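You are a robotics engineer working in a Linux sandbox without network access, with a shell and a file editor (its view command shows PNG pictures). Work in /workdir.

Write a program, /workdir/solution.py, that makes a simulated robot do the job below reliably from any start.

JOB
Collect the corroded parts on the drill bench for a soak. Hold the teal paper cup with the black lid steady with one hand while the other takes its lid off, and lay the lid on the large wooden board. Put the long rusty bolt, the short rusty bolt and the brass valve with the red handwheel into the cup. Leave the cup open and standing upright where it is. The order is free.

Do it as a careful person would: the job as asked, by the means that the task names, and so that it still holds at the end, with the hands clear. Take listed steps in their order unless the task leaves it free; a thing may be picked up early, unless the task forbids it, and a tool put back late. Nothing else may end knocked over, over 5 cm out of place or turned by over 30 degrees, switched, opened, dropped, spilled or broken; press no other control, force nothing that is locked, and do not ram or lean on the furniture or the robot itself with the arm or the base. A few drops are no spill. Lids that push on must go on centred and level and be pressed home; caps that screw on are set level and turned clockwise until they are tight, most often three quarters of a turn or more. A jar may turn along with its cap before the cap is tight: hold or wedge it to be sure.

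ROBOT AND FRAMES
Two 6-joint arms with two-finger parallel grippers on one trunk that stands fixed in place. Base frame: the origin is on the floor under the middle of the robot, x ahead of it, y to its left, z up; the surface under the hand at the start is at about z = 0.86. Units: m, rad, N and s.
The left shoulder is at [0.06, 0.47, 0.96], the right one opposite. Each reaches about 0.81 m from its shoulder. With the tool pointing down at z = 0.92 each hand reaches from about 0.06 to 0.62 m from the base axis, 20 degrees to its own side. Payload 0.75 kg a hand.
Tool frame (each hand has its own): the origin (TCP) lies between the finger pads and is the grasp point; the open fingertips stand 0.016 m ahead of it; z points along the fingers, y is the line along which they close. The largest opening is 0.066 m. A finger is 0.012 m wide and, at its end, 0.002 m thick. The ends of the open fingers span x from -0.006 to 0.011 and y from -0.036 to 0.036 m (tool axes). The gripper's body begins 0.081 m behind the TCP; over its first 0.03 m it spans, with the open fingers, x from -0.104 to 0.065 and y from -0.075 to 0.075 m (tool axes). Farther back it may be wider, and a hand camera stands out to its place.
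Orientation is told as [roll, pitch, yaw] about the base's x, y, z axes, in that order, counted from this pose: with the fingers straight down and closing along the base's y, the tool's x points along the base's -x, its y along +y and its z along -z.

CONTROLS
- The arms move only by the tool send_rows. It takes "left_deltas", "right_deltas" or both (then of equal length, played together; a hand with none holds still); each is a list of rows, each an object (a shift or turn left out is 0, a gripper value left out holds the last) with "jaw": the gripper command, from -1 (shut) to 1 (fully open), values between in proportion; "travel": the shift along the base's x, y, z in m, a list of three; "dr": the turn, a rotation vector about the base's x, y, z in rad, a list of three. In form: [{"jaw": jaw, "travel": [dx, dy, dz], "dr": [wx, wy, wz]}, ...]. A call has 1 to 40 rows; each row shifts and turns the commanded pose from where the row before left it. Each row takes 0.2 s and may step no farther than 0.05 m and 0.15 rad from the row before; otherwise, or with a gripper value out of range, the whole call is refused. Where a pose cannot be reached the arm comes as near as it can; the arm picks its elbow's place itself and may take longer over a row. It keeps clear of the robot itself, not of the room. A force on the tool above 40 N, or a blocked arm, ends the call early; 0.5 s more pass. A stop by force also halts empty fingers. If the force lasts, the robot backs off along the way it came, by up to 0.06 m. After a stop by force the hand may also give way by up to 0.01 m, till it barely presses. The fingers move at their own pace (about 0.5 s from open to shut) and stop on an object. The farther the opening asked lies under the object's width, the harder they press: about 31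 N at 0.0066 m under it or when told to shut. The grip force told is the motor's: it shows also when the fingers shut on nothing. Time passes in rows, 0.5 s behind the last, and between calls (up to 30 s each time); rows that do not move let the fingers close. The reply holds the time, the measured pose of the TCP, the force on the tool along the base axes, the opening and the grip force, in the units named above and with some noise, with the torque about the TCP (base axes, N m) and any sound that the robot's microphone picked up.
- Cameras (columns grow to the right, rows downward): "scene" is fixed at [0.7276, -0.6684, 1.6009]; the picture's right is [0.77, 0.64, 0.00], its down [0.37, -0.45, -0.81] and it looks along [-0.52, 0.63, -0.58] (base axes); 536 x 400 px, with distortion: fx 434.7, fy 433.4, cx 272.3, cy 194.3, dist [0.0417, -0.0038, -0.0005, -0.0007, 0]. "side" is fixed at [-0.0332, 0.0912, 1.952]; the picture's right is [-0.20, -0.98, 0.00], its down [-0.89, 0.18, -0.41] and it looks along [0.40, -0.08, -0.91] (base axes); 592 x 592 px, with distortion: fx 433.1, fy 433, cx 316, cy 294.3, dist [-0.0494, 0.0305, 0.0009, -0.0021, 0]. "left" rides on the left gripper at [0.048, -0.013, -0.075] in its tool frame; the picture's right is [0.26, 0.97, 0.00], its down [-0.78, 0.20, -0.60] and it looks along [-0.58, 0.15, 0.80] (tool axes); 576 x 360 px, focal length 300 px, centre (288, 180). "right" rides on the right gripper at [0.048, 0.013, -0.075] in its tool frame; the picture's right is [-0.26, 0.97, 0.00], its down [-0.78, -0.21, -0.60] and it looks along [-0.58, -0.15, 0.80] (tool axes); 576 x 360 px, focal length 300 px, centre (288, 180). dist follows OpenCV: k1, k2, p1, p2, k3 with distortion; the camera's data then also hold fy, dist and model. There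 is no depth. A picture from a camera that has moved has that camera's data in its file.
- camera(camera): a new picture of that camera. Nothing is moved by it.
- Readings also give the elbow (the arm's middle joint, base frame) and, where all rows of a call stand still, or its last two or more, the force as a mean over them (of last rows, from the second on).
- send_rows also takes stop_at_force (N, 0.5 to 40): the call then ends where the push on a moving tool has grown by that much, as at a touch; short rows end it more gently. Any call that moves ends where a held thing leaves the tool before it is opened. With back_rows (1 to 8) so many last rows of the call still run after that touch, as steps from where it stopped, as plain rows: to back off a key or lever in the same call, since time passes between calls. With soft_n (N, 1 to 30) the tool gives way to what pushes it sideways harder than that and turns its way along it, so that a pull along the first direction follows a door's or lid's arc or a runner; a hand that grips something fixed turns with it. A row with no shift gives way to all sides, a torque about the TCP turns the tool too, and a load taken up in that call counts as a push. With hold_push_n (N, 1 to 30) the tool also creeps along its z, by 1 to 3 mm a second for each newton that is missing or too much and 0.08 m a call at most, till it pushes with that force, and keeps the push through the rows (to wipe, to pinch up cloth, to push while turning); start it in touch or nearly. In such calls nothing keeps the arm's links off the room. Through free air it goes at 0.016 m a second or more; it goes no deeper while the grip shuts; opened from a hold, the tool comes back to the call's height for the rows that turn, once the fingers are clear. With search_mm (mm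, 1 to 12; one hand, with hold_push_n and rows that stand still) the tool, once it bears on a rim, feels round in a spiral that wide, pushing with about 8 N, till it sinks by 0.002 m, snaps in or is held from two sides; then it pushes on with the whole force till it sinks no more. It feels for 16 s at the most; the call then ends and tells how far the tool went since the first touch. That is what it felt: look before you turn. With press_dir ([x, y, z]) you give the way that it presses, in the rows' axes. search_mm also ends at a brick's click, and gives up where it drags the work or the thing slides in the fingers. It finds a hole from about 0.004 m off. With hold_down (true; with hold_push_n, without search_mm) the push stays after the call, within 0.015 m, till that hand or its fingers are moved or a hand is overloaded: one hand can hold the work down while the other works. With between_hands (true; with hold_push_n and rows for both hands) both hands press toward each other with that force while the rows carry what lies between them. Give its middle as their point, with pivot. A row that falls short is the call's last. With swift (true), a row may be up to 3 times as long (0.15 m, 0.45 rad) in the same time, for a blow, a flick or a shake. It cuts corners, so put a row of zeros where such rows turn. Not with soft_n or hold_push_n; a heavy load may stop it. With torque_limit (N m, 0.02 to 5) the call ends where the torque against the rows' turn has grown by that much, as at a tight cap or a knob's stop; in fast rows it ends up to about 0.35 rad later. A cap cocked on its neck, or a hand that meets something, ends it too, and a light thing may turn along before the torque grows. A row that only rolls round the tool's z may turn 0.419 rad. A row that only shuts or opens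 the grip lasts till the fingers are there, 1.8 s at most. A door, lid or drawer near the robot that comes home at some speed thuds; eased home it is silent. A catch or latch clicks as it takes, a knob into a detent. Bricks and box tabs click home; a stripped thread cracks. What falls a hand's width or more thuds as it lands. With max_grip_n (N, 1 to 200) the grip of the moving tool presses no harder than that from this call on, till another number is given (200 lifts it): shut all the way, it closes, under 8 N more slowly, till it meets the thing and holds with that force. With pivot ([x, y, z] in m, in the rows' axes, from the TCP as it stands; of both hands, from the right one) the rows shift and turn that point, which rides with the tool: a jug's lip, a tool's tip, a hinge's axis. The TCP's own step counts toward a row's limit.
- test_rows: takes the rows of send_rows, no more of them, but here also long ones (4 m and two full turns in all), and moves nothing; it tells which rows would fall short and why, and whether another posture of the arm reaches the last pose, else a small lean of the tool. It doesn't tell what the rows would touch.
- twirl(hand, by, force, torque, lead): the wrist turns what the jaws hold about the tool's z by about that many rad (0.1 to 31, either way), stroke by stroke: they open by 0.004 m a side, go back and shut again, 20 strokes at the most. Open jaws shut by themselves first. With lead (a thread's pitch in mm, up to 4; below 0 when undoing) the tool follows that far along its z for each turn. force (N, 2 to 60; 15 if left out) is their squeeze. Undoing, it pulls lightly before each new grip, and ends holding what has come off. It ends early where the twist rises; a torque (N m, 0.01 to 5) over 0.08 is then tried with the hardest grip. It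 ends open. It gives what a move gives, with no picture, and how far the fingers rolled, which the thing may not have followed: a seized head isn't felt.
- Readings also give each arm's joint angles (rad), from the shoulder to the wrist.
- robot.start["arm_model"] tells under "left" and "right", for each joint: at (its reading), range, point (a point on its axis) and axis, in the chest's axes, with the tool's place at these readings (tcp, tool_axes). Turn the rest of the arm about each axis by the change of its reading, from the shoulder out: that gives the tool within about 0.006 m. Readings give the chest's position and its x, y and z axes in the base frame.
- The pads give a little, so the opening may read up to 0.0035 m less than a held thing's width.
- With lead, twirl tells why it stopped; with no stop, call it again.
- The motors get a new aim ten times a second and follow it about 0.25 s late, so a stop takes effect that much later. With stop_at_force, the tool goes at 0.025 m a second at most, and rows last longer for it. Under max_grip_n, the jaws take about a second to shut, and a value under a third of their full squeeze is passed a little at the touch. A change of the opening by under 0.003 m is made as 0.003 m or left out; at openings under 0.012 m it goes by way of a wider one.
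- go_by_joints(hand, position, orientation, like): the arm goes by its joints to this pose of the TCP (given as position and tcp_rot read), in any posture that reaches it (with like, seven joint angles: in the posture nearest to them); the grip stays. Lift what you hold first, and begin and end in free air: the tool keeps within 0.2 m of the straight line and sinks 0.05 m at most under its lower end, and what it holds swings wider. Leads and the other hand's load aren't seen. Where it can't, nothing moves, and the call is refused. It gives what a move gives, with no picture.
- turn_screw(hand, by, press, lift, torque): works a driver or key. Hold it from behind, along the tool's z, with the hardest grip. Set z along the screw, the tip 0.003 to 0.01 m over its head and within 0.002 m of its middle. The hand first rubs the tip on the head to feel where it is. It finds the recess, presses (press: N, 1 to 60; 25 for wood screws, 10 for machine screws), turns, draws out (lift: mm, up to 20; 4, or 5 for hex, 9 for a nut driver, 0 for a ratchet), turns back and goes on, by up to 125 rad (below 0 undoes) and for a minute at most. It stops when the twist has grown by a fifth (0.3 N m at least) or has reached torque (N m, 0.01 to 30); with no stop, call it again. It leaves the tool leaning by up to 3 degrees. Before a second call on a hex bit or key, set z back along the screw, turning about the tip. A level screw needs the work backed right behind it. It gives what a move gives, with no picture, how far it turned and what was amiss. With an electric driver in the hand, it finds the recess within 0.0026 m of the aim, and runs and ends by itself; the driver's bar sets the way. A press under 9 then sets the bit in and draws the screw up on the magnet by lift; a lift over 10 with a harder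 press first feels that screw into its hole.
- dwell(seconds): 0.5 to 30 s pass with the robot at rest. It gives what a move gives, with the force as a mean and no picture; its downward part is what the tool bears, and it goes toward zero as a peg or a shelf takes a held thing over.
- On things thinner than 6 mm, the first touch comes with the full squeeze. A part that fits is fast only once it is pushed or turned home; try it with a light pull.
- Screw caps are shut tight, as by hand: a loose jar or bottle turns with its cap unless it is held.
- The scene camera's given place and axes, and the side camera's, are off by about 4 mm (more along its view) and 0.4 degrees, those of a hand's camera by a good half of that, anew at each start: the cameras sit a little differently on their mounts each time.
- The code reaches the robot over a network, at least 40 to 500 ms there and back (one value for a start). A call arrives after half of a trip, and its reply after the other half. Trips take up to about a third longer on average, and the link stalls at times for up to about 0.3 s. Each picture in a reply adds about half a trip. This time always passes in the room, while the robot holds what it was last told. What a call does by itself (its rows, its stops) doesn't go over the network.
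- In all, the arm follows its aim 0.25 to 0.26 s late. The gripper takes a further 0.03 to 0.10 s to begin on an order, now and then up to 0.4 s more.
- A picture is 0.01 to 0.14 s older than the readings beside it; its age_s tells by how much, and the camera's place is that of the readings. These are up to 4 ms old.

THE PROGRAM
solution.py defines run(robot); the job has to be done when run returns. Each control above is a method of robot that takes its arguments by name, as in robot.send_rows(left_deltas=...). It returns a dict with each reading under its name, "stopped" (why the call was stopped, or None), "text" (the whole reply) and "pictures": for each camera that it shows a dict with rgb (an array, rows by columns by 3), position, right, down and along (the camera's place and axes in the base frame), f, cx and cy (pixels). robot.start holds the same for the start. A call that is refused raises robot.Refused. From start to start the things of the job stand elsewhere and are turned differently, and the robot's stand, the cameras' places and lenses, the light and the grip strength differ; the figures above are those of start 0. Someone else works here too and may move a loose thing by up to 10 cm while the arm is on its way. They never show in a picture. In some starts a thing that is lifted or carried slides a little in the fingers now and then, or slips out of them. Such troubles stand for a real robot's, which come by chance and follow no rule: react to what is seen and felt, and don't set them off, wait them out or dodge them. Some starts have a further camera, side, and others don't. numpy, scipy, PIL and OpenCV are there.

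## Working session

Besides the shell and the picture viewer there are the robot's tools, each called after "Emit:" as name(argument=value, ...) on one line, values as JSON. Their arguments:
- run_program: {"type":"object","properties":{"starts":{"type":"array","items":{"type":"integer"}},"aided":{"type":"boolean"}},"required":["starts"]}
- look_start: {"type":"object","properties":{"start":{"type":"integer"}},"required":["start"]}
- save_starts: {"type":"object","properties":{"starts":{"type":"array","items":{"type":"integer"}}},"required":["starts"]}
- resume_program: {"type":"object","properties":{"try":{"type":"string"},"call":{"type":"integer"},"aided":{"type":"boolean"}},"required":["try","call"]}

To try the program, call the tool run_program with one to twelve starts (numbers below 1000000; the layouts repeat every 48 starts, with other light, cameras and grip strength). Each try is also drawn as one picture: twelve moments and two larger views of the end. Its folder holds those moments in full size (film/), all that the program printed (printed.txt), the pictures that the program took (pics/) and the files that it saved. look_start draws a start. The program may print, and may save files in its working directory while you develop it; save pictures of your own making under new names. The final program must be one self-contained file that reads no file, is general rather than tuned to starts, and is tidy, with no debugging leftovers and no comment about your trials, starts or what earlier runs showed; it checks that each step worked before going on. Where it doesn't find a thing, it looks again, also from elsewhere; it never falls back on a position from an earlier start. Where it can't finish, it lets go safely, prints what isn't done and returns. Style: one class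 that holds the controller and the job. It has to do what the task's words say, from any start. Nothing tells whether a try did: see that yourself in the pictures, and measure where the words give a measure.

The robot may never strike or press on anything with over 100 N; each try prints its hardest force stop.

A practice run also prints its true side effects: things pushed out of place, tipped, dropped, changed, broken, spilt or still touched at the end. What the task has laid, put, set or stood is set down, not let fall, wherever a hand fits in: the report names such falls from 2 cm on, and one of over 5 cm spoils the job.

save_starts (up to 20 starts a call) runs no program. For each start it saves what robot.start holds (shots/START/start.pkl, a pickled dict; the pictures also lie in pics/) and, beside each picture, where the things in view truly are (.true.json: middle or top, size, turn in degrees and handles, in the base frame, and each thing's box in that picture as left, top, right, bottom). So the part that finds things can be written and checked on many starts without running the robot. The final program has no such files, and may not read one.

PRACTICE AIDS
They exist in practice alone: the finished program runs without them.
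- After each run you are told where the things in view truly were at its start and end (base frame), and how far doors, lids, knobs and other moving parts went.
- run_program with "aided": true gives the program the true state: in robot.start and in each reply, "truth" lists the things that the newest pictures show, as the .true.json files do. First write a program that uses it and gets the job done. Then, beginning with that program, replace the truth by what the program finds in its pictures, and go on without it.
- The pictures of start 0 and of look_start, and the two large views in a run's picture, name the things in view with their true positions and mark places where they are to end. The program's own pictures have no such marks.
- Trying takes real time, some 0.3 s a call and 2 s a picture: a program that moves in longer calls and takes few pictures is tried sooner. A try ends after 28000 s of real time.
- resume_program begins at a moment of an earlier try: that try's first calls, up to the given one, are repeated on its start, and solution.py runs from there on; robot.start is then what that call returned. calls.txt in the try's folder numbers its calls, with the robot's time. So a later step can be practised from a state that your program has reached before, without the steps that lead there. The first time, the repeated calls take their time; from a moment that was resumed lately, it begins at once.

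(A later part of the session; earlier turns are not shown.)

```bash
cd /workdir && cat src/d_controller.py
```

```text
class SoakJob:
    """The controller of both arms, and the job."""

    def __init__(self, robot):
        self.robot = robot
        self.reading = robot.start
        self.cameras = [name for name in robot.start["pictures"] if name not in SIDE]
        self.state = np.zeros(29)
        self.doubt = np.diag(np.square(2 * ARM_DOUBT + [0.03, 0.03, 0.0005, 0.001, 0.001]))
        self.aim = {hand: self.read_joints(hand) for hand in SIDE}
        self.load = {hand: None for hand in SIDE}
        self.colours = {}
        self.views = []
        self.drill = None
        self.clutter = np.array([[0.2, -1, TABLE, 1, 1, TABLE + 0.06]])
        self.parts = {}
        self.board = None
        self.cup_height = CUP_RIM + LID_HEIGHT
        self.lid_loose = False

    # ---------------------------------------------------------------------------- the estimate

    @property
    def cup(self):
        return self.state[CUP_STATE].copy()

    def errors(self, hand):
        return self.state[ARM_STATE[hand]]

    def read_joints(self, hand, place=None):
        """The joint readings, steadied by the more exact reading of the TCP's place."""
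        q = np.delete(self.reading[f"{hand}_joint angles"], 2) * joint_signs(hand)
        jacobian = slope(lambda angles: forward(hand, angles)[0], q)
        miss = self.reading[f"{hand}_position"] - forward(hand, q)[0]
        return q + jacobian.T @ np.linalg.solve(jacobian @ jacobian.T + 0.01 * np.eye(3), miss)

    def joints(self, hand):
        return self.read_joints(hand) + self.errors(hand)[:6]

    def pose(self, hand):
        return forward(hand, self.joints(hand))[:2]

    def opening(self, hand):
        return self.reading[f"{hand}_opening"]

    def balls(self, hand):
        return arm_balls(hand, self.joints(hand), self.opening(hand), self.load[hand])

    def learn(self, expected, measured, noise, gate=30.0):
        """An iterated Kalman update; a measurement that contradicts the estimate is turned down."""
        state = self.state
        for _ in range(3):
            jacobian = slope(expected, state)
            miss = measured - expected(state) + jacobian @ (state - self.state)
            weight = np.linalg.inv(jacobian @ self.doubt @ jacobian.T + noise)
            gain = self.doubt @ jacobian.T @ weight
            state = self.state + gain @ miss
        if miss @ weight @ miss > gate:
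            return False
        self.state, self.doubt = state, self.doubt - gain @ jacobian @ self.doubt
        self.doubt = (self.doubt + self.doubt.T) / 2
        return True

    def doubt_cup(self, shift=0.1, lean=0.0):
        self.doubt[CUP_STATE, CUP_STATE] += np.diag(np.square([shift, shift, 0.03 * lean, lean, lean]))

    # --------------------------------------------------------------------------------- looking

    def look(self, camera, picture=None):
        view = make_view(picture or self.call("camera", camera=camera)["pictures"][camera])
        if camera in SIDE:
            seat, seat_axes = camera_mount(camera)
            axes, q = view.axes @ seat_axes.T, self.read_joints(camera)
            exact = [p for p in inverse(camera, view.place - axes @ seat, axes) if np.abs(p - q).max() < 0.02]
            view.hand, view.read_q, view.opening = camera, exact[0] if exact else q, self.opening(camera)
            self.place_view(view)
            place, axes = self.pose(camera)
            for side in (1, -1):
                paint_hull(view.hidden, project(view, place + finger_points(view.opening, side) @ axes.T))
        for hand in SIDE:
            if hand != camera:
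                paint_arm(view, self.balls(hand))
        view.hidden = grown(view.hidden, 5).astype(np.uint8)
        colours = bench_colours(view)
        if len(colours) > 400 or camera not in self.colours and len(colours) > 20:
            self.colours.setdefault(camera, []).append(np.median(colours, 0))
        balance(view, np.median(self.colours.get(camera, [BENCH_COLOUR]), 0))
        self.views.append(view)
        return view

    def place_view(self, view):
        if view.hand:
            view.place, view.axes = camera_pose(view.hand, view.read_q, self.errors(view.hand))

    def sight_cup(self, view):
        """Learns from a hand camera's view of the cup; tells whether it shows the cup at all."""
        def expected(state):
            place, axes = camera_pose(view.hand, view.read_q, state[ARM_STATE[view.hand]])
            change, cup = view.axes @ axes.T, state[CUP_STATE]
            axis = change @ cup_axes(cup)[:, 2]
            return np.r_[view.place + change @ (cup[:3] - place), axis[:2] / axis[2]]

        for guess in [self.cup] + cup_guesses(view):
            rough, _ = fit_cup_outline(view, guess, [0.03, 0.03, 0.03, 0.08, 0.08])
            fit = rough is not None and fit_cup_dots(view, rough)
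            if not fit:
                continue
            noise = fit[1] + np.diag(np.square([0.0006] * 3 + [0.002] * 2))
            for shift, lean in ((0, 0), (0.1, 0), (0, 0.1)):
                self.doubt_cup(shift, lean)
                if self.learn(expected, fit[0], noise):
                    view.cup_moved = shift + lean > 0
                    self.place_view(view)
                    return True
        return False

    def viewpoints(self, hand, target, headings, dips, rolls, distance):
        """Free arm postures whose camera sees the target between the fingers."""
        seat, seat_axes = camera_mount(hand)
        sight = unit(seat_axes @ [0.04 * -SIDE[hand], -0.12, 1])
        world, outward = self.world(hand), heading_of(target - SHOULDER[hand])
        found = []
        for heading, dip, roll in product(headings, dips, rolls):
            axes = tool_axes(outward + heading, dip, roll) @ about_y(np.arctan2(-sight[0], sight[2]))
            found += inverse(hand, target - axes @ (seat + distance * sight), axes)
        return [q for q in found if abs(q[4]) > 0.2 and self.clearance(hand, q, world) > 0.03]

    # ---------------------------------------------------------------------------- keeping clear

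    def world(self, hand, without=(), opening=None):
        """What this hand has to keep clear of; 'without' names what it is meant to touch."""
        if self.drill is None:
            low, high = [0.54, self.cup[1] + 0.12, 0], [0.6, 1.0, 0]
        else:
            low = high = [*self.drill, 0]
        other = self.balls(OTHER[hand])
        other[:, 3] = np.maximum(other[:, 3], 0.01)
        parts = [part_balls(part) for name, part in self.parts.items() if name not in without]
        return SimpleNamespace(boxes=np.vstack([ROOM, DRILL + np.r_[low, high], self.clutter]),
                               balls=np.vstack([other] + parts), opening=opening or self.opening(hand),
                               load=None if "load" in without else self.load[hand], without=without, cup=self.cup)

    def clearance(self, hand, q, world):
        balls = arm_balls(hand, q, world.opening, world.load)
        body = np.vstack([balls[32:32 + len(GRIPPER)], balls[-11:]])
        over_bench, by_cup = (body if name in world.without else balls for name in ("bench", "cup"))
        gaps = [(over_bench[:, 2] - over_bench[:, 3]).min() - TABLE, gap_to_boxes(balls, world.boxes),
                gap_to_balls(balls, world.balls), gap_to_cup(by_cup, world.cup, self.cup_height)]
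        if gap_to_balls(balls[:-11], balls[-11:-5]) < 0 or gap_to_balls(balls[:-11], balls[-4:-2]) < 0:
            gaps.append(-0.01)
        return min(gaps)

    def route(self, hand, goal):
        """Postures that lead to the goal by straight joint moves through free air, or None."""
        start, world = self.joints(hand), self.world(hand)
        ends = [(forward(hand, q)[0], self.clearance(hand, q, world)) for q in (start, goal)]
        known = {}

        def free(first, last):
            key = first.tobytes() + last.tobytes()
            if key not in known:
                known[key] = all(
                    self.clearance(hand, q, world) > min(0.03, *(
                        gap - 0.004 + 0.15 * norm(forward(hand, q)[0] - place) for place, gap in ends))
                    for q in np.linspace(first, last, 2 + int(norm((last - first) * JOINT_SWEEP) / 0.02)))
            return known[key]

        def near(q):
            lifts = [q + [swing, back, bend, 0, 0, 0] for swing, back, bend in
                     product((0, -0.3, 0.3), (-0.15, -0.35, -0.6), (-0.25, 0, 0.3))]
            return [q] + [p for p in lifts if np.all((p > JOINT_LOW) & (p < JOINT_HIGH))
                          and self.clearance(hand, p, world) > 0.03]

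        if free(start, goal):
            return [goal]
        routes = [[start, out, back, goal] for out, back in product(near(start), near(goal))]
        for way in sorted(routes, key=lambda way: norm(np.diff(way, axis=0) * JOINT_SWEEP).sum()):
            if free(way[0], way[1]) and free(way[2], way[3]) and free(way[1], way[2]):
                return [q for before, q in zip(way, way[1:]) if q is not before]
        return None

    def plan(self, hand, options, world, margin=0.008, keep=4):
        """The best options, each a cost and poses to pass on straight lines, that the arm can follow."""
        start, plans = self.joints(hand), []
        rated = [(option.cost + 0.3 * norm((q - start) * JOINT_SWEEP), q, option)
                 for option in options for q in inverse(hand, *option.poses[0])]
        for cost, first, option in sorted(rated, key=lambda entry: entry[0]):
            if len(plans) >= keep and cost > sorted(plan.cost for plan in plans)[keep - 1]:
                break
            path = [first]
            for pose in option.poses[1:]:
                line = straight(hand, path[-1], *pose)
                if line is None:
                    break
                path += line
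            else:
                gap = min(self.clearance(hand, q, world) for q in path)
                if gap > margin:
                    kink = min(abs(q[4]) for q in path)
                    cost += 20 * max(0.025 - gap, 0) + 2 * max(0.35 - kink, 0)
                    plans.append(SimpleNamespace(**{**vars(option), "cost": cost, "first": first}))
        return sorted(plans, key=lambda plan: plan.cost)[:keep]

    def begin(self, hand, plans):
        """Brings the arm to the first pose of the best plan that it can get to."""
        return next((plan for plan in plans if self.swing(hand, plan.first)), None)

    # ---------------------------------------------------------------------------------- moving

    def call(self, control, **arguments):
        reply = getattr(self.robot, control)(**arguments)
        self.reading = {**self.reading, **reply}
        self.lid_loose |= "heard: pop" in reply["text"]
        return reply

    def lead(self, hand, lead, before, q):
        """The motors' lead on the joints that takes up their play for the step to q."""
        down, up = joint_play(hand, q)
        return np.where(q - before > 4e-4, np.maximum(lead, up), np.where(q - before < -4e-4, np.minimum(lead, down), lead))

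    def swing(self, hand, goal):
        """Goes to a posture through free air; tells whether it got there."""
        way = self.route(hand, goal)
        if way is None:
            return False
        for stop in way:
            start = self.joints(hand)
            legs = 1 + int(norm((stop - start) * JOINT_SWEEP) / 0.3)
            for q in np.linspace(start, stop, legs + 1)[1:]:
                down, up = joint_play(hand, q)
                aim = q - self.errors(hand)[:6] + self.lead(hand, (down + up) / 2, self.joints(hand), q)
                place, axes, _ = forward(hand, aim)
                try:
                    reply = self.call("go_by_joints", hand=hand, position=place.tolist(),
                                      orientation=Rotation.from_matrix(axes @ TOOL_DOWN).as_euler("xyz").tolist(),
                                      like=np.insert(aim * joint_signs(hand), 2, 0).tolist())
                except self.robot.Refused:
                    return False
                self.aim[hand] = self.read_joints(hand) if reply["stopped"] else aim
                if reply["stopped"]:
                    return False
        return np.abs(self.joints(hand) - goal).max() < 0.15

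    def follow(self, hand, path, **options):
        """Moves along a joint path by rows; tells whether it ran to its end."""
        before, offsets = self.joints(hand), self.errors(hand)[:6]
        down, up = joint_play(hand, before)
        aim, rows = self.aim[hand], []
        lead = np.clip(aim + offsets - before, 1.5 * down - 0.02, 1.5 * up + 0.02)
        for q in path:
            lead = self.lead(hand, lead, before, q)
            (start, start_axes, _), (place, axes, _) = forward(hand, aim), forward(hand, q - offsets + lead)
            twist = turn_between(start_axes, axes)
            count = 1 + int(max(norm(place - start) / 0.045, norm(twist) / 0.14))
            rows += count * [{"travel": ((place - start) / count).tolist(), "dr": (twist / count).tolist()}]
            before, aim = q, q - offsets + lead
        self.aim[hand] = aim
        return self.send(hand, rows + [{}], **options)

    def send(self, hand, rows, **options):
        for first in range(0, len(rows), 40):
            if self.call("send_rows", **{f"{hand}_deltas": rows[first:first + 40]}, **options)["stopped"]:
                self.aim[hand] = self.read_joints(hand)
                return False
        return True

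    def glide(self, hand, place, axes=None, step=0.02, within=None):
        """Goes on a straight line to a pose, correcting till it is 'within' that of its place."""
        axes = self.pose(hand)[1] if axes is None else axes
        for _ in range(4):
            path = straight(hand, self.joints(hand), place, axes, step)
            if path is None or not self.follow(hand, path):
                return False
            if within is None or norm(self.pose(hand)[0] - place) < within:
                break
        return True

    def shift(self, hand, by, step=0.02):
        return self.glide(hand, self.pose(hand)[0] + by, step=step)

    def open(self, hand, opening=WIDE):
        self.send(hand, [{"jaw": 2 * opening / WIDE - 1}, {}, {}], max_grip_n=200)

    def close(self, hand, force=200):
        """Shuts the fingers with at most this force and tells the opening."""
        self.send(hand, [{"jaw": -1}] + 4 * [{}], max_grip_n=force)
        for _ in range(6):
            before = self.opening(hand)
            self.send(hand, [{}])
            if abs(self.opening(hand) - before) < 0.0004:
                break
        return self.opening(hand)

    # ----------------------------------------------------------------------------- calibration

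    def find_cup(self, views):
        """Sets the cup roughly from any view that shows it."""
        fits = [fit_cup_outline(view, guess, [0.04, 0.04, 0.002, 0.005, 0.005]) + (view,)
                for view in views for guess in cup_guesses(view)]
        fits = [(share + 0.3 * (view is views[0]), cup) for cup, share, view in fits if share > 0.15]
        if fits:
            self.state[CUP_STATE] = [*max(fits, key=lambda fit: fit[0])[1][:2], CUP_FOOT, 0, 0]
            self.doubt_cup()
        return bool(fits)

    def calibrate(self, hand):
        """Looks at the cup from the postures that tell most about the arm's joint offsets."""
        def worth(q):
            def expected(state):
                place, axes = camera_pose(hand, q - self.errors(hand)[:6], state[ARM_STATE[hand]])
                cup = state[CUP_STATE]
                return np.r_[(cup[:3] - place) @ axes / 0.001, cup_axes(cup)[:, 2] @ axes / 0.003]
            jacobian = slope(expected, self.state)
            gain = np.linalg.slogdet(np.eye(6) + jacobian @ self.doubt @ jacobian.T)[1]
            return gain - 2.5 * norm((q - self.joints(hand)) * JOINT_SWEEP)

        sightings, been = 0, []
        for _ in range(10):
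            options = self.viewpoints(hand, self.cup[:3] + 0.085 * UP, (-0.7, -0.35, 0, 0.35, 0.7),
                                      (0.25, 0.5, 0.75), (-1.5, -0.75, 0, 0.75, 1.5), 0.24)
            options = [q for q in options if all(norm(q - p) > 0.7 for p in been)]
            for q in sorted(options, key=worth, reverse=True)[:8]:
                if self.swing(hand, q):
                    break
            been.append(self.joints(hand))
            sightings += self.sight_cup(self.look(hand))
            if sightings == 4:
                return True
        return False

    def calibrate_camera(self, hand):
        """Learns how the camera sits on its mount from where it sees the open fingers."""
        shifts = np.array([finger_edge_shifts(view) for view in self.views
                           if view.hand == hand and view.opening > WIDE - 0.001])
        for column, row in zip(shifts.T, finger_edge_slopes(hand)):
            seen = column[np.isfinite(column)]
            if len(seen) and np.sum(np.abs(seen - np.median(seen)) < 0.5) >= 2:
                self.learn(lambda state: row[None] @ state[ARM_STATE[hand]][6:], np.median(seen), np.eye(1), gate=16)
```

```bash
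cd /workdir && cat src/e_job.py devrun.py solution.py
```

```text
    # --------------------------------------------------------------------------------- the cup

    def cup_grip(self, heading, back=0.0, up=0.0):
        """The left hand's pose about the cup's foot, the only place narrow enough for the fingers."""
        place = np.r_[self.cup[:2], TABLE + 0.029 + up] - level(heading) * (0.013 + back)
        return place, tool_axes(heading, 0.5)

    def hold_cup(self):
        self.open("left")
        outward = heading_of(self.cup[:3] - SHOULDER["left"])
        options = [SimpleNamespace(heading=outward + by, cost=abs(by), poses=[
            self.cup_grip(outward + by, 0.09, 0.05), self.cup_grip(outward + by, 0.06, 0.004),
            self.cup_grip(outward + by)]) for by in np.arange(-0.9, 1.3, 0.1)]
        plan = self.begin("left", self.plan("left", options, self.world("left", ("cup", "bench"))))
        if plan is None or not self.sight_cup(self.look("left")):
            return False
        self.glide("left", *self.cup_grip(plan.heading, 0.06, 0.004), step=0.01, within=0.003)
        self.sight_cup(self.look("left"))
        self.glide("left", *self.cup_grip(plan.heading, 0.03), step=0.005, within=0.0012)
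        self.glide("left", *self.cup_grip(plan.heading), step=0.004, within=0.002)
        return self.close("left", 10) > 0.045

    # --------------------------------------------------------------------------------- the lid

    def lid_grip(self, grip, radius, up, opening):
        """The right hand's pose with its lower fingertip at this radius and height above the rim."""
        axes = cup_axes(self.cup) @ tool_axes(grip.heading, LID_DIP, grip.roll)
        upward = axes[:, 1] * np.sign(axes[2, 1])
        tip = on_cup(self.cup, grip.heading + np.pi, CUP_RIM + up, radius)
        return tip - TIP * axes[:, 2] + opening / 2 * upward, axes

    def lid_plans(self):
        outward = heading_of(self.cup[:3] - SHOULDER["right"])
        options = [SimpleNamespace(heading=outward + by, roll=roll, cost=abs(by))
                   for by in np.arange(-0.6, 0.61, 0.1) for roll in (np.pi / 2, -np.pi / 2)]
        for option in options:
            option.poses = [self.lid_grip(option, *where, 0.056) for where in ((0.09, -0.007), (0.042, -0.007))]
            option.poses += [self.lid_grip(option, *where, 0.03) for where in ((0.018, 0.011), (0.03, 0.05))]
        return self.plan("right", options, self.world("right", ("cup",), 0.056))

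    def take_lid(self, press):
        """Prises the lid's edge up with the lower finger, slides that under it and shuts the grip."""
        self.open("right", 0.056)
        grip = self.begin("right", self.lid_plans())
        if grip is None:
            return False
        self.doubt_cup(0.003, 0.03)
        self.sight_cup(self.look("right"))
        self.glide("right", *self.lid_grip(grip, 0.055, -0.009, 0.056), step=0.01, within=0.0015)
        self.glide("right", *self.lid_grip(grip, 0.043 - press, -0.006, 0.056), step=0.004, within=0.0012)
        self.show("right", "pressed")
        for opening in np.arange(0.048, 0.025, -0.004):
            self.open("right", opening)
            self.show("right", "pry")
            if self.lid_loose:
                break
        else:
            self.glide("right", *self.lid_grip(grip, 0.09, 0.0, opening), step=0.01)
            return False
        for radius in (0.036, 0.018):
            self.glide("right", *self.lid_grip(grip, radius, 0.01, opening), step=0.002)
            self.show("right", "scoop"); self.look("right")
        self.close("right", 10)
        self.show("right", "closed")
        self.glide("right", *self.lid_grip(grip, 0.025, 0.055, 0.016), step=0.005)
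        self.show("right", "lifted")
        if not 0.011 < self.opening("right") < 0.022:
            return False
        ring = [(0.034 * np.cos(a), 0, LID_LEAD + 0.034 * np.sin(a), 0.014) for a in np.arange(10) * np.pi / 5]
        self.load["right"], self.cup_height = np.array(ring), CUP_RIM
        return True

    def lay_lid(self):
        """Sets the lid's far edge on the board and lowers its near edge on the opening finger."""
        (near, right), (far, left) = self.board
        options, roll = [], np.pi / 2 * np.sign(self.pose("right")[1][2, 1])
        for along, by, dip in product((0.075, 0.105, 0.135), np.arange(-0.9, 0.91, 0.3), (0.45, 0.55, 0.7)):
            spot = np.array([near + along, (right + left) / 2, BOARD_TOP])
            heading = heading_of(spot - SHOULDER["right"]) + by
            axes = tool_axes(heading, dip, np.pi / 2)
            if axes[2, 1] * roll < 0:
                axes = tool_axes(heading, dip, -np.pi / 2)
            edge = spot + LID_RADIUS * level(heading) + 0.003 * UP
            place = edge - (LID_LEAD + LID_RADIUS) * axes[:, 2] + 0.008 * np.sign(roll) * axes[:, 1]
            back = place - 0.035 * level(heading) + 0.004 * UP
            options.append(SimpleNamespace(cost=0.3 * abs(by) + 3 * dip + 2 * along, poses=[
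                (place + 0.06 * UP, axes), (place, axes), (back, axes), (back + 0.06 * UP, axes)]))
        plan = self.begin("right", self.plan("right", options, self.world("right", ("load",), WIDE), 0.004))
        if plan is None or self.opening("right") < 0.011:
            return False
        self.glide("right", plan.poses[1][0] + 0.012 * UP, plan.poses[1][1], step=0.01, within=0.002)
        self.glide("right", *plan.poses[1], step=0.004)
        self.show("right", "lid down"); self.look("right")
        for opening in (0.025, 0.04, 0.055, WIDE):
            self.open("right", opening)
            self.show("right", "open")
        self.load["right"] = None
        for pose in plan.poses[2:]:
            self.glide("right", *pose, step=0.005)
            self.show("right", "away"); self.look("right")
        return True

    # ------------------------------------------------------------------------------- the parts

    def part_grip(self, part, grip, back=0.0):
        """The pose that grips a part near one end, the fingers tilted toward its other end."""
        shape, end = PARTS[part.name], level(part.heading + grip.end)
        axes = turn(grip.lean * end) @ tool_axes(part.heading + grip.end + np.pi, np.pi / 2 - grip.tilt, grip.roll)
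        point = np.r_[part.place, TABLE + shape.grip[1]] + shape.grip[0] * end
        fingers = np.vstack([finger_points(shape.wide, side) for side in (1, -1)]) @ axes.T
        depth = min((shape.grip[1] - 0.001 + fingers[:, 2].min()) / -axes[2, 2], -0.003)
        inward = unit((SHOULDER[grip.hand] - point) * [1, 1, 0])
        return point + (depth - back) * axes[:, 2] + 0.3 * max(back - 0.03, 0) * inward, axes

    def drop_options(self, load, down):
        """Ways for the right hand to lower a load, held along 'down' (tool axes), into the cup."""
        mouth, options = on_cup(self.cup, 0, CUP_RIM, 0), []
        outward = heading_of(mouth - SHOULDER["right"])
        bulky = np.ptp(load[:, :3] - np.outer(load[:, :3] @ down, down), axis=0).max() > 0.02
        for by, slant in product(np.arange(-0.6, 0.61, 0.15), (0, -0.15) if bulky else (0, -0.15, -0.3, 0.15)):
            dip = np.arcsin(down[2]) + slant
            axes = tool_axes(outward + by, dip, 0 if down[0] > 0 else np.pi)
            balls = load[:, :3] @ axes.T
            middle = ((balls + load[:, 3:]).max(0) + (balls - load[:, 3:]).min(0)) / 2
            reach = 0.044 + middle @ -level(outward + by)
            low = max(0.018 + 0.18 * reach - reach * np.tan(dip), 0.016 * np.sin(dip) - 0.02)
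            place = mouth - middle * [1, 1, 0] + low * UP
            above = place + (0.018 - low - (balls[:, 2] - load[:, 3]).min()) * UP
            away = place + 0.03 * UP - 0.05 * axes[:, 2]
            options.append(SimpleNamespace(cost=0.5 * abs(by) + 2 * abs(slant),
                                           poses=[(above, axes), (place, axes), (away, axes)]))
        return options

    def pick_plans(self, hand, part):
        """The best grips of a part; the right hand's must also suit for putting it into the cup."""
        options = []
        for end, roll, tilt, lean in product((0, np.pi), (0, np.pi), (0, 0.25, 0.5, 0.75), (0, -0.17, 0.17)):
            if part.name == "valve" and tilt < 0.2:
                continue
            grip = SimpleNamespace(hand=hand, end=end, roll=roll, tilt=tilt, lean=lean)
            grip.cost = 0.3 * (end > 0 and part.name != "valve") + abs(tilt - 0.3) + 4 * abs(lean) + 0.1 * roll
            grip.poses = [self.part_grip(part, grip, back) for back in (0.09, 0.03, 0)]
            options.append(grip)
        plans = self.plan(hand, options, self.world(hand, ("bench", part.name), PARTS[part.name].wide), 0.004, 10)
        return [plan for plan in plans if hand == "left" or self.drop_plans(*self.grasped(part, plan), 1)][:4]

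    def grasped(self, part, grip):
        """A gripped part as balls in the tool frame, and the way to its free end."""
        place, axes = self.part_grip(part, grip)
        return in_tool(part_balls(part), place, axes), -level(part.heading + grip.end) @ axes

    def drop_plans(self, load, down, keep=4):
        return self.plan("right", self.drop_options(load, down), self.world("right", ("cup", "load"), 0.04), 0.004, keep)

    def pick(self, hand, name):
        part = self.parts[name]
        self.open(hand, PARTS[name].wide)
        grip = self.begin(hand, self.pick_plans(hand, part))
        if grip is None:
            return None
        self.p("grip", name, {k: v for k, v in vars(grip).items() if k not in ("poses", "first")})
        self.look(hand)
        self.glide(hand, *self.part_grip(part, grip, 0.03), step=0.01, within=0.002)
        self.look(hand)
        self.glide(hand, *self.part_grip(part, grip), step=0.004, within=0.0015)
        self.close(hand)
        self.show(hand, "closed " + mm(self.pose(hand)[0] - self.part_grip(part, grip)[0])); self.look(hand)
        for back in (0.03, 0.09):
            self.glide(hand, *self.part_grip(part, grip, back), step=0.008)
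        self.show(hand, "lifted"); self.look(hand)
        low, high = PARTS[name].held
        if not low < self.opening(hand) < high:
            return None
        del self.parts[name]
        self.load[hand], down = self.grasped(part, grip)
        return down

    def put_in_cup(self, name, down):
        plan = self.begin("right", self.drop_plans(self.load["right"], down))
        if plan is None:
            return False
        self.glide("right", *plan.poses[0], step=0.01, within=0.002)
        self.show("right", "above"); self.look("right"); self.look("side")
        self.glide("right", *plan.poses[1], step=0.006, within=0.004)
        self.show("right", "in " + mm(self.pose("right")[0] - plan.poses[1][0])); self.look("right")
        self.open("right", self.opening("right") + 0.018)
        self.load["right"] = None
        self.glide("right", *plan.poses[2], step=0.01)
        self.show("right", "away"); self.look("right")
        return True
"""dev wrapper: builds the program from src/ and adds logging against the truth"""
import glob,pickle,time,traceback,sys
exec(compile(''.join(open(f).read() for f in sorted(glob.glob('/workdir/src/[a-y]_*.py'))),'/workdir/main.py','exec'))
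open('/workdir/main.py','w').write(''.join(open(f).read() for f in sorted(glob.glob('/workdir/src/[a-z]_*.py'))))
np.set_printoptions(precision=4,suppress=True,linewidth=220)
A=np.array
SHORT={'paper coffee cup':'cup','cup lid':'lid','long rusty bolt':'long bolt','short rusty bolt':'short bolt','tarnished brass valve':'valve'}
def mm(v): return str((A(v)*1000).round(0).astype(int).tolist()).replace(' ','')
class Dev(SoakJob):
    def __init__(s,robot):
        s.truth={}; s.n=0; s.depth=0; s.keep=[]; s.watch=()
        if 'pictures' not in robot.start or 'scene' not in robot.start['pictures']: robot.start['pictures']={'scene':None,'side':None}
        s.take(robot.start); super().__init__(robot)
    def take(s,r):
        for t in r.get('truth',[]): s.truth[SHORT.get(t['name'],t['name'])]=t
    def p(s,*a):
        with open('log.txt','a') as f: print(f"{s.n:3d} {s.reading['time']:5.0f}"+' '*s.depth,*a,file=f)
    def tr(s,*names): return ' '.join(f"{n}{mm(s.truth[n]['centre'])}y{s.truth[n]['yaw']:.0f}t{s.truth[n]['tilt']}" for n in names or ('cup','lid') if n in s.truth)
    def show(s,h,tag=''):
        p,R=s.pose(h); s.p(tag,h[0],mm(p),'F',np.round(s.reading[h+'_contact_force'],0),'op',s.opening(h),s.reading[h+'_grasp_force'],s.tr(*s.watch))
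    def call(s,control,**k):
        try: r=super().call(control,**k)
        except s.robot.Refused as e: s.p('REFUSED',control,e); raise
        s.n+=1; s.take(r)
        extra=[l for l in r['text'].split('\n') if not l.startswith(('left_','right_','time','chest')) and 'joints allow' not in l and control!='camera']
        if extra or r['stopped']: s.p('NOTE',control,r['stopped'],extra)
        return r
    def look(s,camera,picture=None):
        v=super().look(camera,picture); v.camera=camera; v.n=s.n; v.truth=dict(s.truth); return v
    def sight_cup(s,v):
        ok=super().sight_cup(v); s.p('sight',v.camera,ok,getattr(v,'cup_moved',''),mm(on_cup(s.cup,0,.0785,0)),np.degrees(s.cup[3:]).round(1),s.tr('cup')); return ok
    def cal(s):
        for h in SIDE:
            e=s.errors(h); sd=np.sqrt(np.diag(s.doubt))[ARM_STATE[h]]; s.p('cal',h,np.degrees(e[:6]).round(2),(e[6:9]*1000).round(1),'sd',np.degrees(sd[:6]).round(2),(sd[6:9]*1000).round(1))
    def dump(s,name='snap'):
        d={k:v for k,v in vars(s).items() if k not in('robot','views','keep')}; d['reading']={k:v for k,v in s.reading.items() if k!='pictures'}
        pickle.dump(d,open(name+'.pkl','wb')); s.p('SNAP',name,s.n)
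    def restore(s,path):
        d=pickle.load(open(path,'rb')); d.pop('reading'); vars(s).update(d)
    def dump_views(s):
        pickle.dump([{k:(x.astype(np.uint8) if k=='rgb' else x) for k,x in vars(v).items() if k not in('light','red','blue','teal')} for v in s.views],open('views.pkl','wb'))
import sys; sys.path.insert(0,'/workdir')
from devrun import *
def run(robot):
    j=Dev(robot); j.restore('/workdir/runs/017_start2/snap.pkl'); h='right'
    j.board=((.52,-.275),(.78,-.125)); j.clutter=A([[.52,-.275,TABLE,.78,-.125,.89],[.505,-.4,TABLE,.595,-.34,.89]])
    for n,(x,y,a) in {'long bolt':(.328,-.134,96),'short bolt':(.433,-.069,150),'valve':(.464,-.221,-88)}.items():
        j.parts[n]=SimpleNamespace(name=n,place=A([x,y])-.002,heading=np.radians(a))
    j.p('take',j.take_lid(0)); j.p('lay',j.lay_lid()); j.dump('lid')
    j.clutter=np.vstack([j.clutter,[.55,-.25,.89,.65,-.15,.91]])
    for n in PARTS:
        j.watch=('cup',n)
        down=j.pick(h,n); j.p('pick',down)
        if down is not None: j.p('put',j.put_in_cup(n,down))
    j.look('side');j.show(h)
```

```bash
cd /workdir && cat dv.py t15.py t14.py t7.py lv.py vis.py; ls runs | tail -30; ls shots/0 shots/0/pics; cat shots/0/pics/*scene*.true.json | head -c 3500
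```

```text
import glob
exec(''.join(open(f).read() for f in sorted(glob.glob('/workdir/src/[a-c]_*.py'))))
import pickle,vis,lib,time,json
from mont import mont
np.set_printoptions(precision=4,suppress=True,linewidth=200)
A=np.array
def hide_own(v,c,q,op):
    p,R,_=forward(c,q)
    for sd in (1,-1): paint_hull(v.hidden,project(v,p+finger_points(op,sd)@R.T))
def sview(d,c):
    v=make_view(d['pictures'][c])
    for h in SIDE:
        q=lib.q6(h,d[h+'_joint angles'])
        if h==c: hide_own(v,c,q,.066); v.hand=c
        else: paint_arm(v,arm_balls(h,q,.066))
    v.hidden=grown(v.hidden,5).astype(np.uint8)
    b=bench_colours(v); u=b[b.max(1)<250]; u=np.median(u if len(u)>20 else b,0)
    balance(v,u*np.median(b[:,1])/u[1]); return v
NAMES={'long bolt':'long rusty bolt','short bolt':'short rusty bolt','valve':'tarnished brass valve'}
def truth(s):
    d={}
    for f in glob.glob(f'/workdir/shots/{s}/pics/*.true.json'):
        for t in json.load(open(f))['things']: d[t['name']]=t
    return d
from dv import *
import sys
for s in range(48):
    d,_=vis.load(s); tr=truth(s); V={c:sview(d,c) for c in ('scene','side','left')}
    dr=find_drill([V['scene'],V['left']]); T=tr.get('drill press table',{}).get('centre')
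    out=f'{s} drill {None if dr is None else (((dr-T[:2])*1000).round() if T else dr)}'
    for c in ('scene',):
        t0=time.time(); F=find_parts(V[c]); out+=f' t{time.time()-t0:.1f}'
        for f in F:
            t=tr[NAMES[f.name]]; e=norm(f.place-t['centre'][:2]); a=(np.degrees(f.heading)-t['yaw'])%360-180
            if f.name=='valve': a=(a+90)%180-90
            out+=f' | {f.name[0]} {e*1000:.0f}mm {a:.0f}d r{f.roll:.0f} f{f.found/f.area:.2f} m{f.missed/f.area:.2f} b{f.beside/f.area:.2f} c{f.clear:.2f}'
    print(out)
from dv import *
import sys
cam=sys.argv[1]; mode=sys.argv[2]
xs=np.arange(.88,.2,-.004); ys=np.arange(.6,-.6,-.004)+(.35 if cam=='left' else 0)
G=np.stack(np.broadcast_arrays(xs[:,None],ys[None,:],.885),-1)
ims=[]
for s in range(48):
    d,tr=vis.load(s); v=sview(d,cam); p=project(v,G).astype(np.float32)
    src=v.rgb[...,::-1] if mode=='rgb' else np.clip(np.stack([128+v.blue*400,200+v.light*120,128+v.red*400],-1),0,255)
    if mode=='sat': src=np.repeat(np.clip((v.red-v.blue)*600,0,255)[...,None],3,-1)
    im=cv2.remap(np.ascontiguousarray(src),p[...,0],p[...,1],cv2.INTER_LINEAR).astype(np.uint8).copy()
    cv2.putText(im,str(s),(3,15),0,.5,(0,255,255),1); ims.append(im)
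cv2.imwrite(f'view/{cam}_{mode}.png',mont(ims,6))
from vis import *
for s in range(48):
    d,T=load(s); c=A(T['paper coffee cup']['centre'][:2])
    dr=None
    for n,dx,dy in (('drill vise screw',.137,0),('drill press table',0,0),('drill press switch',.07,0),('drill press feed lever',-.03,.086),('drill vise jaw',.06,0),('drill press chuck',.005,0)):
        if n in T: dr=A(T[n]['centre'][:2])+[dx,dy]; break
    P=[A(T[n]['centre'][:2]) for n in ('long rusty bolt','short rusty bolt','tarnished brass valve')]
    R=lambda p:np.linalg.norm(p-[.06,-.47]); L=lambda p:np.linalg.norm(p-[.06,.47])
    print(s,c.round(2),'drill',None if dr is None else dr.round(2),'R %.2f L %.2f'%(R(c),L(c)),'parts R',A([R(p) for p in P]).round(2),'L',A([L(p) for p in P]).round(2),'dcup %.2f'%min(np.linalg.norm(p-c) for p in P),'board',T.get('oak board',{}).get('centre',''),A(d['pictures']['scene']['position']).round(1))
"""lv.py RUN cam [cols] [scale] [indices]: montage of a run's pictures"""
import sys,glob,cv2,numpy as np,os
from mont import mont
run=sorted(glob.glob(f'runs/{sys.argv[1]}*'))[-1]
cams=sys.argv[2].split(',')
cols=int(sys.argv[3]) if len(sys.argv)>3 else 3
sc=float(sys.argv[4]) if len(sys.argv)>4 else 1
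fs=[f for f in sorted(glob.glob(run+'/pics/*.png')) if any(f.endswith(c+'.png') for c in cams)]
if len(sys.argv)>5: fs=eval('fs'+sys.argv[5])
ims=[]
for f in fs:
    i=cv2.imread(f); i=(255*(i/255.)**float(os.environ.get('G',0.8))).astype(np.uint8)
    i=cv2.resize(i,None,fx=sc,fy=sc,interpolation=cv2.INTER_AREA if sc<1 else cv2.INTER_CUBIC)
    cv2.putText(i,os.path.basename(f)[:-4],(5,18),0,.6,(0,255,255),2); ims.append(i)
cv2.imwrite('view/c.png',mont(ims,cols))
import numpy as np, cv2, pickle, json, glob
from scipy.optimize import least_squares
from scipy.ndimage import map_coordinates
from lib import *
class View:
    def __init__(s,p):
        s.rgb=p['rgb']; s.pos=A(p['position'],float)
        U,_,V=np.linalg.svd(A([p['right'],p['down'],p['along']],float).T); s.R=U@V
        s.K=A([[p['f'],0,p['cx']],[0,p.get('fy',p['f']),p['cy']],[0,0,1.]]); s.dist=A(p.get('dist',np.zeros(5)),float)
        s.h,s.w=s.rgb.shape[:2]
    def px(s,P):
        c=(A(P)-s.pos)@s.R; z=np.maximum(c[...,2],1e-3); x=c[...,0]/z; y=c[...,1]/z
        k1,k2,p1,p2,k3=s.dist; r=np.minimum(x*x+y*y,2.); g=1+r*(k1+r*(k2+r*k3))
        return np.stack([s.K[0,0]*(x*g+2*p1*x*y+p2*(r+2*x*x))+s.K[0,2]-.5,s.K[1,1]*(y*g+p1*(r+2*y*y)+2*p2*x*y)+s.K[1,2]-.5],-1)
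    def rays(s,uv):
        n=cv2.undistortPoints(A(uv,float).reshape(-1,1,2)+.5,s.K,s.dist).reshape(-1,2)
        d=np.c_[n,np.ones(len(n))]@s.R.T
        return d/np.linalg.norm(d,axis=1,keepdims=True)
    def onz(s,uv,z):
        d=s.rays(uv); return s.pos+d*((z-s.pos[2])/d[:,2:3])
    def samp(s,img,uv): return map_coordinates(img,[uv[...,1],uv[...,0]],order=1,mode='nearest')
def load(s):
    d=pickle.load(open(f'/workdir/shots/{s}/start.pkl','rb')); T={}
    for f in glob.glob(f'/workdir/shots/{s}/pics/*.true.json'):
        for t in json.load(open(f))['things']: T[t['name']]=t
    return d,T
def frame(axis):
    e=np.cross([0,1,0],axis); e/=np.linalg.norm(e); return e,np.cross(axis,e)
def cone_pts(foot,axis,eye,r0,r1,H,n=24):
    """silhouette points of the teal wall with outward directions; kind 0 side,1 foot,2 top"""
    e,f=frame(axis); v=eye-foot; k=(r1-r0)/H
    rho=np.hypot(v@e,v@f); a0=np.arctan2(v@f,v@e); c=(r0+k*(v@axis))/max(rho,1e-6)
    c=min(c,.999)
    da=np.arccos(c); t=(np.arange(n)+.5)/n
    a=np.r_[np.full(n,a0-da),np.full(n,a0+da),a0+da*(2*t-1)*.9,a0+da*(2*t-1)*.85]
    h=np.r_[t*H*.94,t*H*.94,np.zeros(n),np.full(n,H)]
    rad=np.outer(np.cos(a),e)+np.outer(np.sin(a),f); tan=np.cross(axis,rad)
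    P=foot+rad*(r0+k*h)[:,None]+np.outer(h,axis)
    kind=np.repeat([0,0,1,2],n)
    T=np.where((kind==0)[:,None],axis+k*rad,tan)
    O=np.where((kind==0)[:,None],rad,np.where((kind==1)[:,None],-1,1)*(axis+k*rad))
    return P,T,O,kind
def normals(v,P,T,O):
    p=v.px(P); t=v.px(P+T*1e-4)-p; o=v.px(P+O*1e-4)-p
    n=np.c_[t[:,1],-t[:,0]]; n/=np.linalg.norm(n,axis=1,keepdims=True)+1e-12
    return p,n*np.sign((n*o).sum(1))[:,None]

from scipy.spatial import cKDTree
CUP=(.0303,.0438,.1555)
def finger_mask(v,p,R,op,grow=6):
    m=np.zeros((v.h,v.w),np.uint8)
    for sg in (1,-1):
        P=A([[x,sg*(op/2+y),z] for z,xs,ys in ((.016,(-.006,.006),(0,.003)),(-.02,(-.0125,.0145),(0,.012)),(-.05,(-.02,.023),(0,.022))) for x in xs for y in ys])
        cv2.fillConvexPoly(m,cv2.convexHull(v.px(p+P@R.T).round().astype(np.int32)),1)
    return cv2.dilate(m,np.ones((2*grow+1,)*2,np.uint8))>0
def teal(v):
    im=cv2.GaussianBlur(v.rgb.astype(np.float32),(0,0),.8); r,g,b=im[...,0],im[...,1],im[...,2]
    return ((g-r)/(g+r+20)>.10)&((g-r)>1.2*(b-g))
def cup_contour(v,near,hide=None):
    m=teal(v).astype(np.uint8); n,lab,st,ce=cv2.connectedComponentsWithStats(m)
    cnt=np.bincount(lab[near].ravel(),minlength=n); cnt[0]=0
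    if cnt.max()<30: return None
    m=np.isin(lab,np.where(cnt>.08*cnt.max())[0]).astype(np.uint8)
    C=np.vstack([c[:,0] for c in cv2.findContours(m,cv2.RETR_EXTERNAL,cv2.CHAIN_APPROX_NONE)[0]])
    ok=(C[:,0]>2)&(C[:,0]<v.w-3)&(C[:,1]>2)&(C[:,1]<v.h-3)
    if hide is not None: ok&=~hide[C[:,1],C[:,0]]
    hull=np.zeros_like(m); cv2.fillConvexPoly(hull,cv2.convexHull(C),1)
    edge=cv2.erode(hull,np.ones((5,5),np.uint8))==0
    g=cv2.GaussianBlur(v.rgb[...,1].astype(np.float32),(0,0),.7); mf=m.astype(np.float32)
    out=cv2.blur(g*(1-mf),(5,5))/(cv2.blur(1-mf,(5,5))+1e-6); ins=cv2.blur(g*mf,(7,7))/(cv2.blur(mf,(7,7))+1e-6)
    ok&=(edge|(out<.85*ins))[C[:,1],C[:,0]]
    return C[ok].astype(float)
def fit_cup(v,foot,hide=None,st=.08,sp=.03,shape=CUP,axis=A([0,0,1.])):
    H=shape[2]; mid=foot+axis*H/2
    def pose(x):
        a=axis+[x[3],x[4],0]; a/=np.linalg.norm(a); return mid+x[:3]-a*H/2,a
    def model(x,n=40):
        P,T,O,k=cone_pts(*pose(x),v.pos,*shape,n=n); return P,T,O,k
    x=np.zeros(5); near=np.zeros((v.h,v.w),np.uint8)
    cv2.fillConvexPoly(near,cv2.convexHull(v.px(model(x)[0]).clip(-3000,3000).astype(np.int32)),1)
    C=cup_contour(v,cv2.dilate(near,np.ones((31,31)))>0,hide)
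    if C is None or len(C)<20: return None
    C=C[::max(1,len(C)//300)]
    W=1/A([sp,sp,sp,st,st]); im=v.rgb.astype(np.float32); g=im[...,1]-im[...,0]
    for it,sc in enumerate([30,30,20,20,12,12,8,8,5,5,3,3,2,2,1.2,1.2,.8,.8,.6,.6,.6]):
        P,T,O,k=model(x); p,n=normals(v,P,T,O)
        J=np.stack([((v.px(model(x+e*1e-5)[0])-p)*n).sum(1)/1e-5 for e in np.eye(5)],1)
        _,i=cKDTree(p).query(C); Q=C
        if sc<2.5:
            t=np.arange(-3.5,3.6,.25); pr=v.samp(g,C[:,None]+t[None,:,None]*n[i][:,None])
            gr=np.maximum(pr[:,:-1]-pr[:,1:],0)**2+1e-6; Q=C+n[i]*((gr*(t[1:]-.125)).sum(1)/gr.sum(1))[:,None]
        r=((Q-p[i])*n[i]).sum(1); w=1/(1+(r/sc)**2)**2/sc**2*.1
        Hs=(J[i]*w[:,None]).T@J[i]+np.diag(W**2); x=x+np.linalg.solve(Hs,(J[i]*w[:,None]).T@r-W**2*x)
    f,a=pose(x); good=np.abs(r)<1.5
    return dict(foot=f,axis=a,fit=good.mean(),rms=np.sqrt(np.mean(r[good]**2)),cov=np.linalg.inv(Hs),pts=p,C=C,kinds=np.bincount(k[i][good],minlength=3))
def hand_cup(d,h,foot,pic=None,**k):
    v=View(pic or d.cam(h)); p,R=d.pose(h)
    return fit_cup(v,A(foot),finger_mask(v,p,R,d.last[h+'_opening']),**k)
def seen(d,h,foot,hh,**k):
    o=hand_cup(d,h,foot,**k); d.p(' cup seen',(o['foot']+o['axis']*hh),np.degrees(o['axis'][:2]).round(1),round(o['fit'],2),o['kinds'],(np.sqrt(np.diag(o['cov']))*1000).round(1)); return o
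def upright(a): 
    w=np.cross([0,0,1],a); return rv(w/np.linalg.norm(w)*np.arcsin(np.linalg.norm(w)))
def dots(v):
    m=teal(v).astype(np.uint8); n,lab,st,ce=cv2.connectedComponentsWithStats(1-m,connectivity=4); out=[]
    r=v.rgb[...,0].astype(np.float32)
    for k in range(1,n):
        x,y,w,h,a=st[k]
        if a<12 or a>1500 or x<4 or y<4 or x+w>v.w-4 or y+h>v.h-4: continue
        sl=np.s_[y-3:y+h+3,x-3:x+w+3]; b=(lab[sl]==k).astype(np.uint8); ring=(cv2.dilate(b,np.ones((7,7)))>0)&(m[sl]>0)
        lo,hi=np.median(r[sl][ring]),np.percentile(r[sl][b>0],80)
        if hi<lo*1.3+5: continue
        wt=np.clip((r[sl]-lo)/(hi-lo)*2-.5,0,1)*cv2.dilate(b,np.ones((3,3))); M=cv2.moments(wt)
        if M['m00']<5: continue
        ell=4*np.pi*np.sqrt(max(M['mu20']*M['mu02']-M['mu11']**2,0))/M['m00']
        if M['m00']/ell>.9: out.append((x-3+M['m10']/M['m00'],y-3+M['m01']/M['m00'],M['m00']))
    return A(out).reshape(-1,3)
def on_cone(v,uv,foot,axis,shape):
    r0,r1,H=shape;k=(r1-r0)/H; e,f=frame(axis); B=A([e,f,axis]); o=B@(v.pos-foot); d=v.rays(uv)@B.T
    a=d[:,0]**2+d[:,1]**2-(k*d[:,2])**2; b=d[:,:2]@o[:2]-k*d[:,2]*(r0+k*o[2]); c=o[:2]@o[:2]-(r0+k*o[2])**2
    t=(-b-np.sqrt(np.maximum(b*b-a*c,0)))/a; P=o+d*t[:,None]
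    return np.arctan2(P[:,1],P[:,0]),P[:,2]

ROWS=A([.0168,.0371,.1059,.1262,.1465]); WALL=(.03054,.0838)
def dot_pts(x,row,an,k=1.):
    ax=A([x[3],x[4],np.sqrt(1-x[3]**2-x[4]**2)]); e,f=frame(ax); z=ROWS[row]*k; r=WALL[0]*k+WALL[1]*z
    return x[:3]+np.outer(z,ax)+r[:,None]*(np.outer(np.cos(an+x[5]),e)+np.outer(np.sin(an+x[5]),f))
def dot_fit(v,o,k=1.):
    D=dots(v)
    if len(D)<5: return None
    foot,axis=o['foot'],o['axis']
    for it in range(2):
        a,z=on_cone(v,D[:,:2],foot,axis,CUP); row=np.abs(z[:,None]-ROWS).argmin(1); ok=np.abs(z-ROWS[row])<.005
        st=A([0,.5,0,.5,0])[row]*np.pi/6; ph=np.angle(np.exp(12j*(a-st))[ok].sum())/12; an=st+np.round((a-st-ph)/(np.pi/6))*np.pi/6
        ok&=np.abs(a-an-ph)<.08
        if ok.sum()<5: return None
        x0=np.r_[foot,axis[:2],ph]
        r=least_squares(lambda x:np.r_[(v.px(dot_pts(x,row[ok],an[ok],k))-D[ok,:2]).ravel(),(x-x0)[:5]*A([10,10,10,3,3])],x0,x_scale=[.001]*3+[.01]*3,loss='cauchy',f_scale=.4)
        x=r.x; foot=x[:3]; axis=A([x[3],x[4],np.sqrt(1-x[3]**2-x[4]**2)])
    e=np.linalg.norm(r.fun[:-5].reshape(-1,2),axis=1); g=e<.8
    return dict(foot=foot,axis=axis,x=x,n=g.sum(),rms=np.sqrt(np.mean(e[g]**2)) if g.any() else 9,row=row[ok][g],an=an[ok][g],uv=D[ok,:2][g],cov=np.linalg.inv(r.jac.T@r.jac)*.04)
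HAND=A([[x,y,z] for z,xs,ys in ((.016,(-.006,.006),(-.036,.036)),(-.05,(-.02,.023),(-.055,.055)),(-.081,(-.03,.03),(-.075,0,.075)),(-.075,(.065,),(-.025,.025)),(-.105,(-.104,-.06),(-.025,.025)),(-.14,(-.12,.05),(-.03,.03)),(-.2,(-.04,.04),(-.04,.04))) for x in xs for y in ys])
def body(h,q):
    p,R=FK(h,q); Ra=Rz(q[0])@Ry(q[1]); el=shoulder(h)+Ra@[.05955,0,.3]; w=p-R[:,2]*.2
    return np.vstack([p+HAND@R.T,el+np.linspace(0,1,6)[:,None]*(w-el)])
004_start0
005_start2
006_start2
007_start2
008_start2
009_start2
010_start2
011_start2
012_start2
013_start16
013_start18
013_start19
014_start16
014_start19
014_start2
015_start19
015_start2
016_start2
017_start2
018_start2
019_start2
020_start2
021_start2
022_start2
023_start2
024_start2
shots/0:
pics
start.pkl

shots/0/pics:
000_left.json
000_left.png
000_left.true.json
000_right.json
000_right.png
000_right.true.json
000_scene.json
000_scene.png
000_scene.true.json
000_side.json
000_side.png
000_side.true.json
{"time_s": 0.0, "things": [{"name": "paper coffee cup", "centre": [0.369, 0.18, 0.941], "size": [0.09, 0.088, 0.162], "yaw": -114.0, "tilt": 0, "foot_top_z": [0.86, 1.022], "box": [361, 177, 400, 232]}, {"name": "long rusty bolt", "centre": [0.371, -0.006, 0.868], "size": [0.108, 0.022, 0.019], "yaw": -19.0, "tilt": 3, "foot_top_z": [0.856, 0.88], "box": [319, 243, 351, 277]}, {"name": "short rusty bolt", "centre": [0.361, -0.186, 0.868], "size": [0.078, 0.022, 0.019], "yaw": -65.0, "tilt": 4, "foot_top_z": [0.856, 0.88], "box": [278, 287, 294, 322]}, {"name": "tarnished brass valve", "centre": [0.513, -0.227, 0.888], "size": [0.07, 0.04, 0.056], "yaw": -69.0, "tilt": 0, "foot_top_z": [0.86, 0.916], "box": [322, 334, 349, 379]}, {"name": "drill vise screw", "centre": [0.453, 0.455, 1.07], "handles": [[0.45, 0.455, 1.07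]], "moves": "turns", "axis": [1.0, 0.0, 0.0], "pivot": [0.47, 0.455, 1.07], "now": -0.0, "shut_open": [0.0, 2520.0], "box": [456, 118, 473, 131]}, {"name": "drill vise jaw", "centre": [0.53, 0.455, 1.069], "moves": "slides", "axis": [1.0, 0.0, 0.0], "now": -0.0, "shut_open": [0.0, 0.028], "box": [471, 125, 506, 145]}, {"name": "drill press switch", "centre": [0.52, 0.455, 1.331], "handles": [[0.514, 0.455, 1.328]], "moves": "turns", "axis": [0.0, 1.0, 0.0], "pivot": [0.535, 0.455, 1.338], "now": -0.0, "shut_open": [0.0, 50.0], "box": [520, 21, 536, 30]}, {"name": "drill press chuck", "centre": [0.585, 0.455, 1.212], "moves": "turns", "axis": [0.0, 0.0, -1.0], "pivot": [0.585, 0.455, 1.16], "now": 0.0, "shut_open": [0.0, 360.0], "box": [523, 72, 554, 126]}, {"name": "drill press table", "centre": [0.59, 0.455, 1.041], "moves": "slides", "axis": [0.0, 0.0, 1.0], "now": 0.06, "shut_open": [0.0, 0.08], "box": [467, 121, 556, 185]}, {"name": "drill press quill", "centre": [0.585, 0.455, 1.303], "moves": "slides", "axis": [0.0, 0.0, -1.0], "now": -0.0, "shut_open": [0.0, 0.07], "box": [536, 54, 557, 75]}, {"name": "cup lid", "centre": [0.369, 0.18, 1.032], "size": [0.092, 0.092, 0.016], "yaw": -114.0, "tilt": 0, "foot_top_z": [1.024, 1.04], "box": [363, 158, 403, 185]}, {"name": "drill press feed lever", "centre": [0.62, 0.369, 1.33], "handles": [[0.517, 0.355, 1.417]], "moves": "turns", "axis": [0.0, -1.0, 0.0], "pivot": [0.62, 0.385, 1.33], "now": -0.0, "shut_open": [0.0, 160.0], "box": [516, -16, 558, 116]}, {"name": "pine block", "centre": [0.59, -0.4, 0.875], "size": [0.09, 0.06, 0.03], "yaw": 0.0, "tilt": 0, "foot_top_z": [0.86, 0.89]}, {"name": "table crank", "centre": [0.72, 0.383, 1.068], "handles": [[0.72, 0.367, 1.085]], "moves": "turns", "axis": [0.0, -1.0, 0.0],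 "pivot": [0.72, 0.405, 1.03], "now": -0.0, "shut_open": [-2160.0, 720.0]}]}
```

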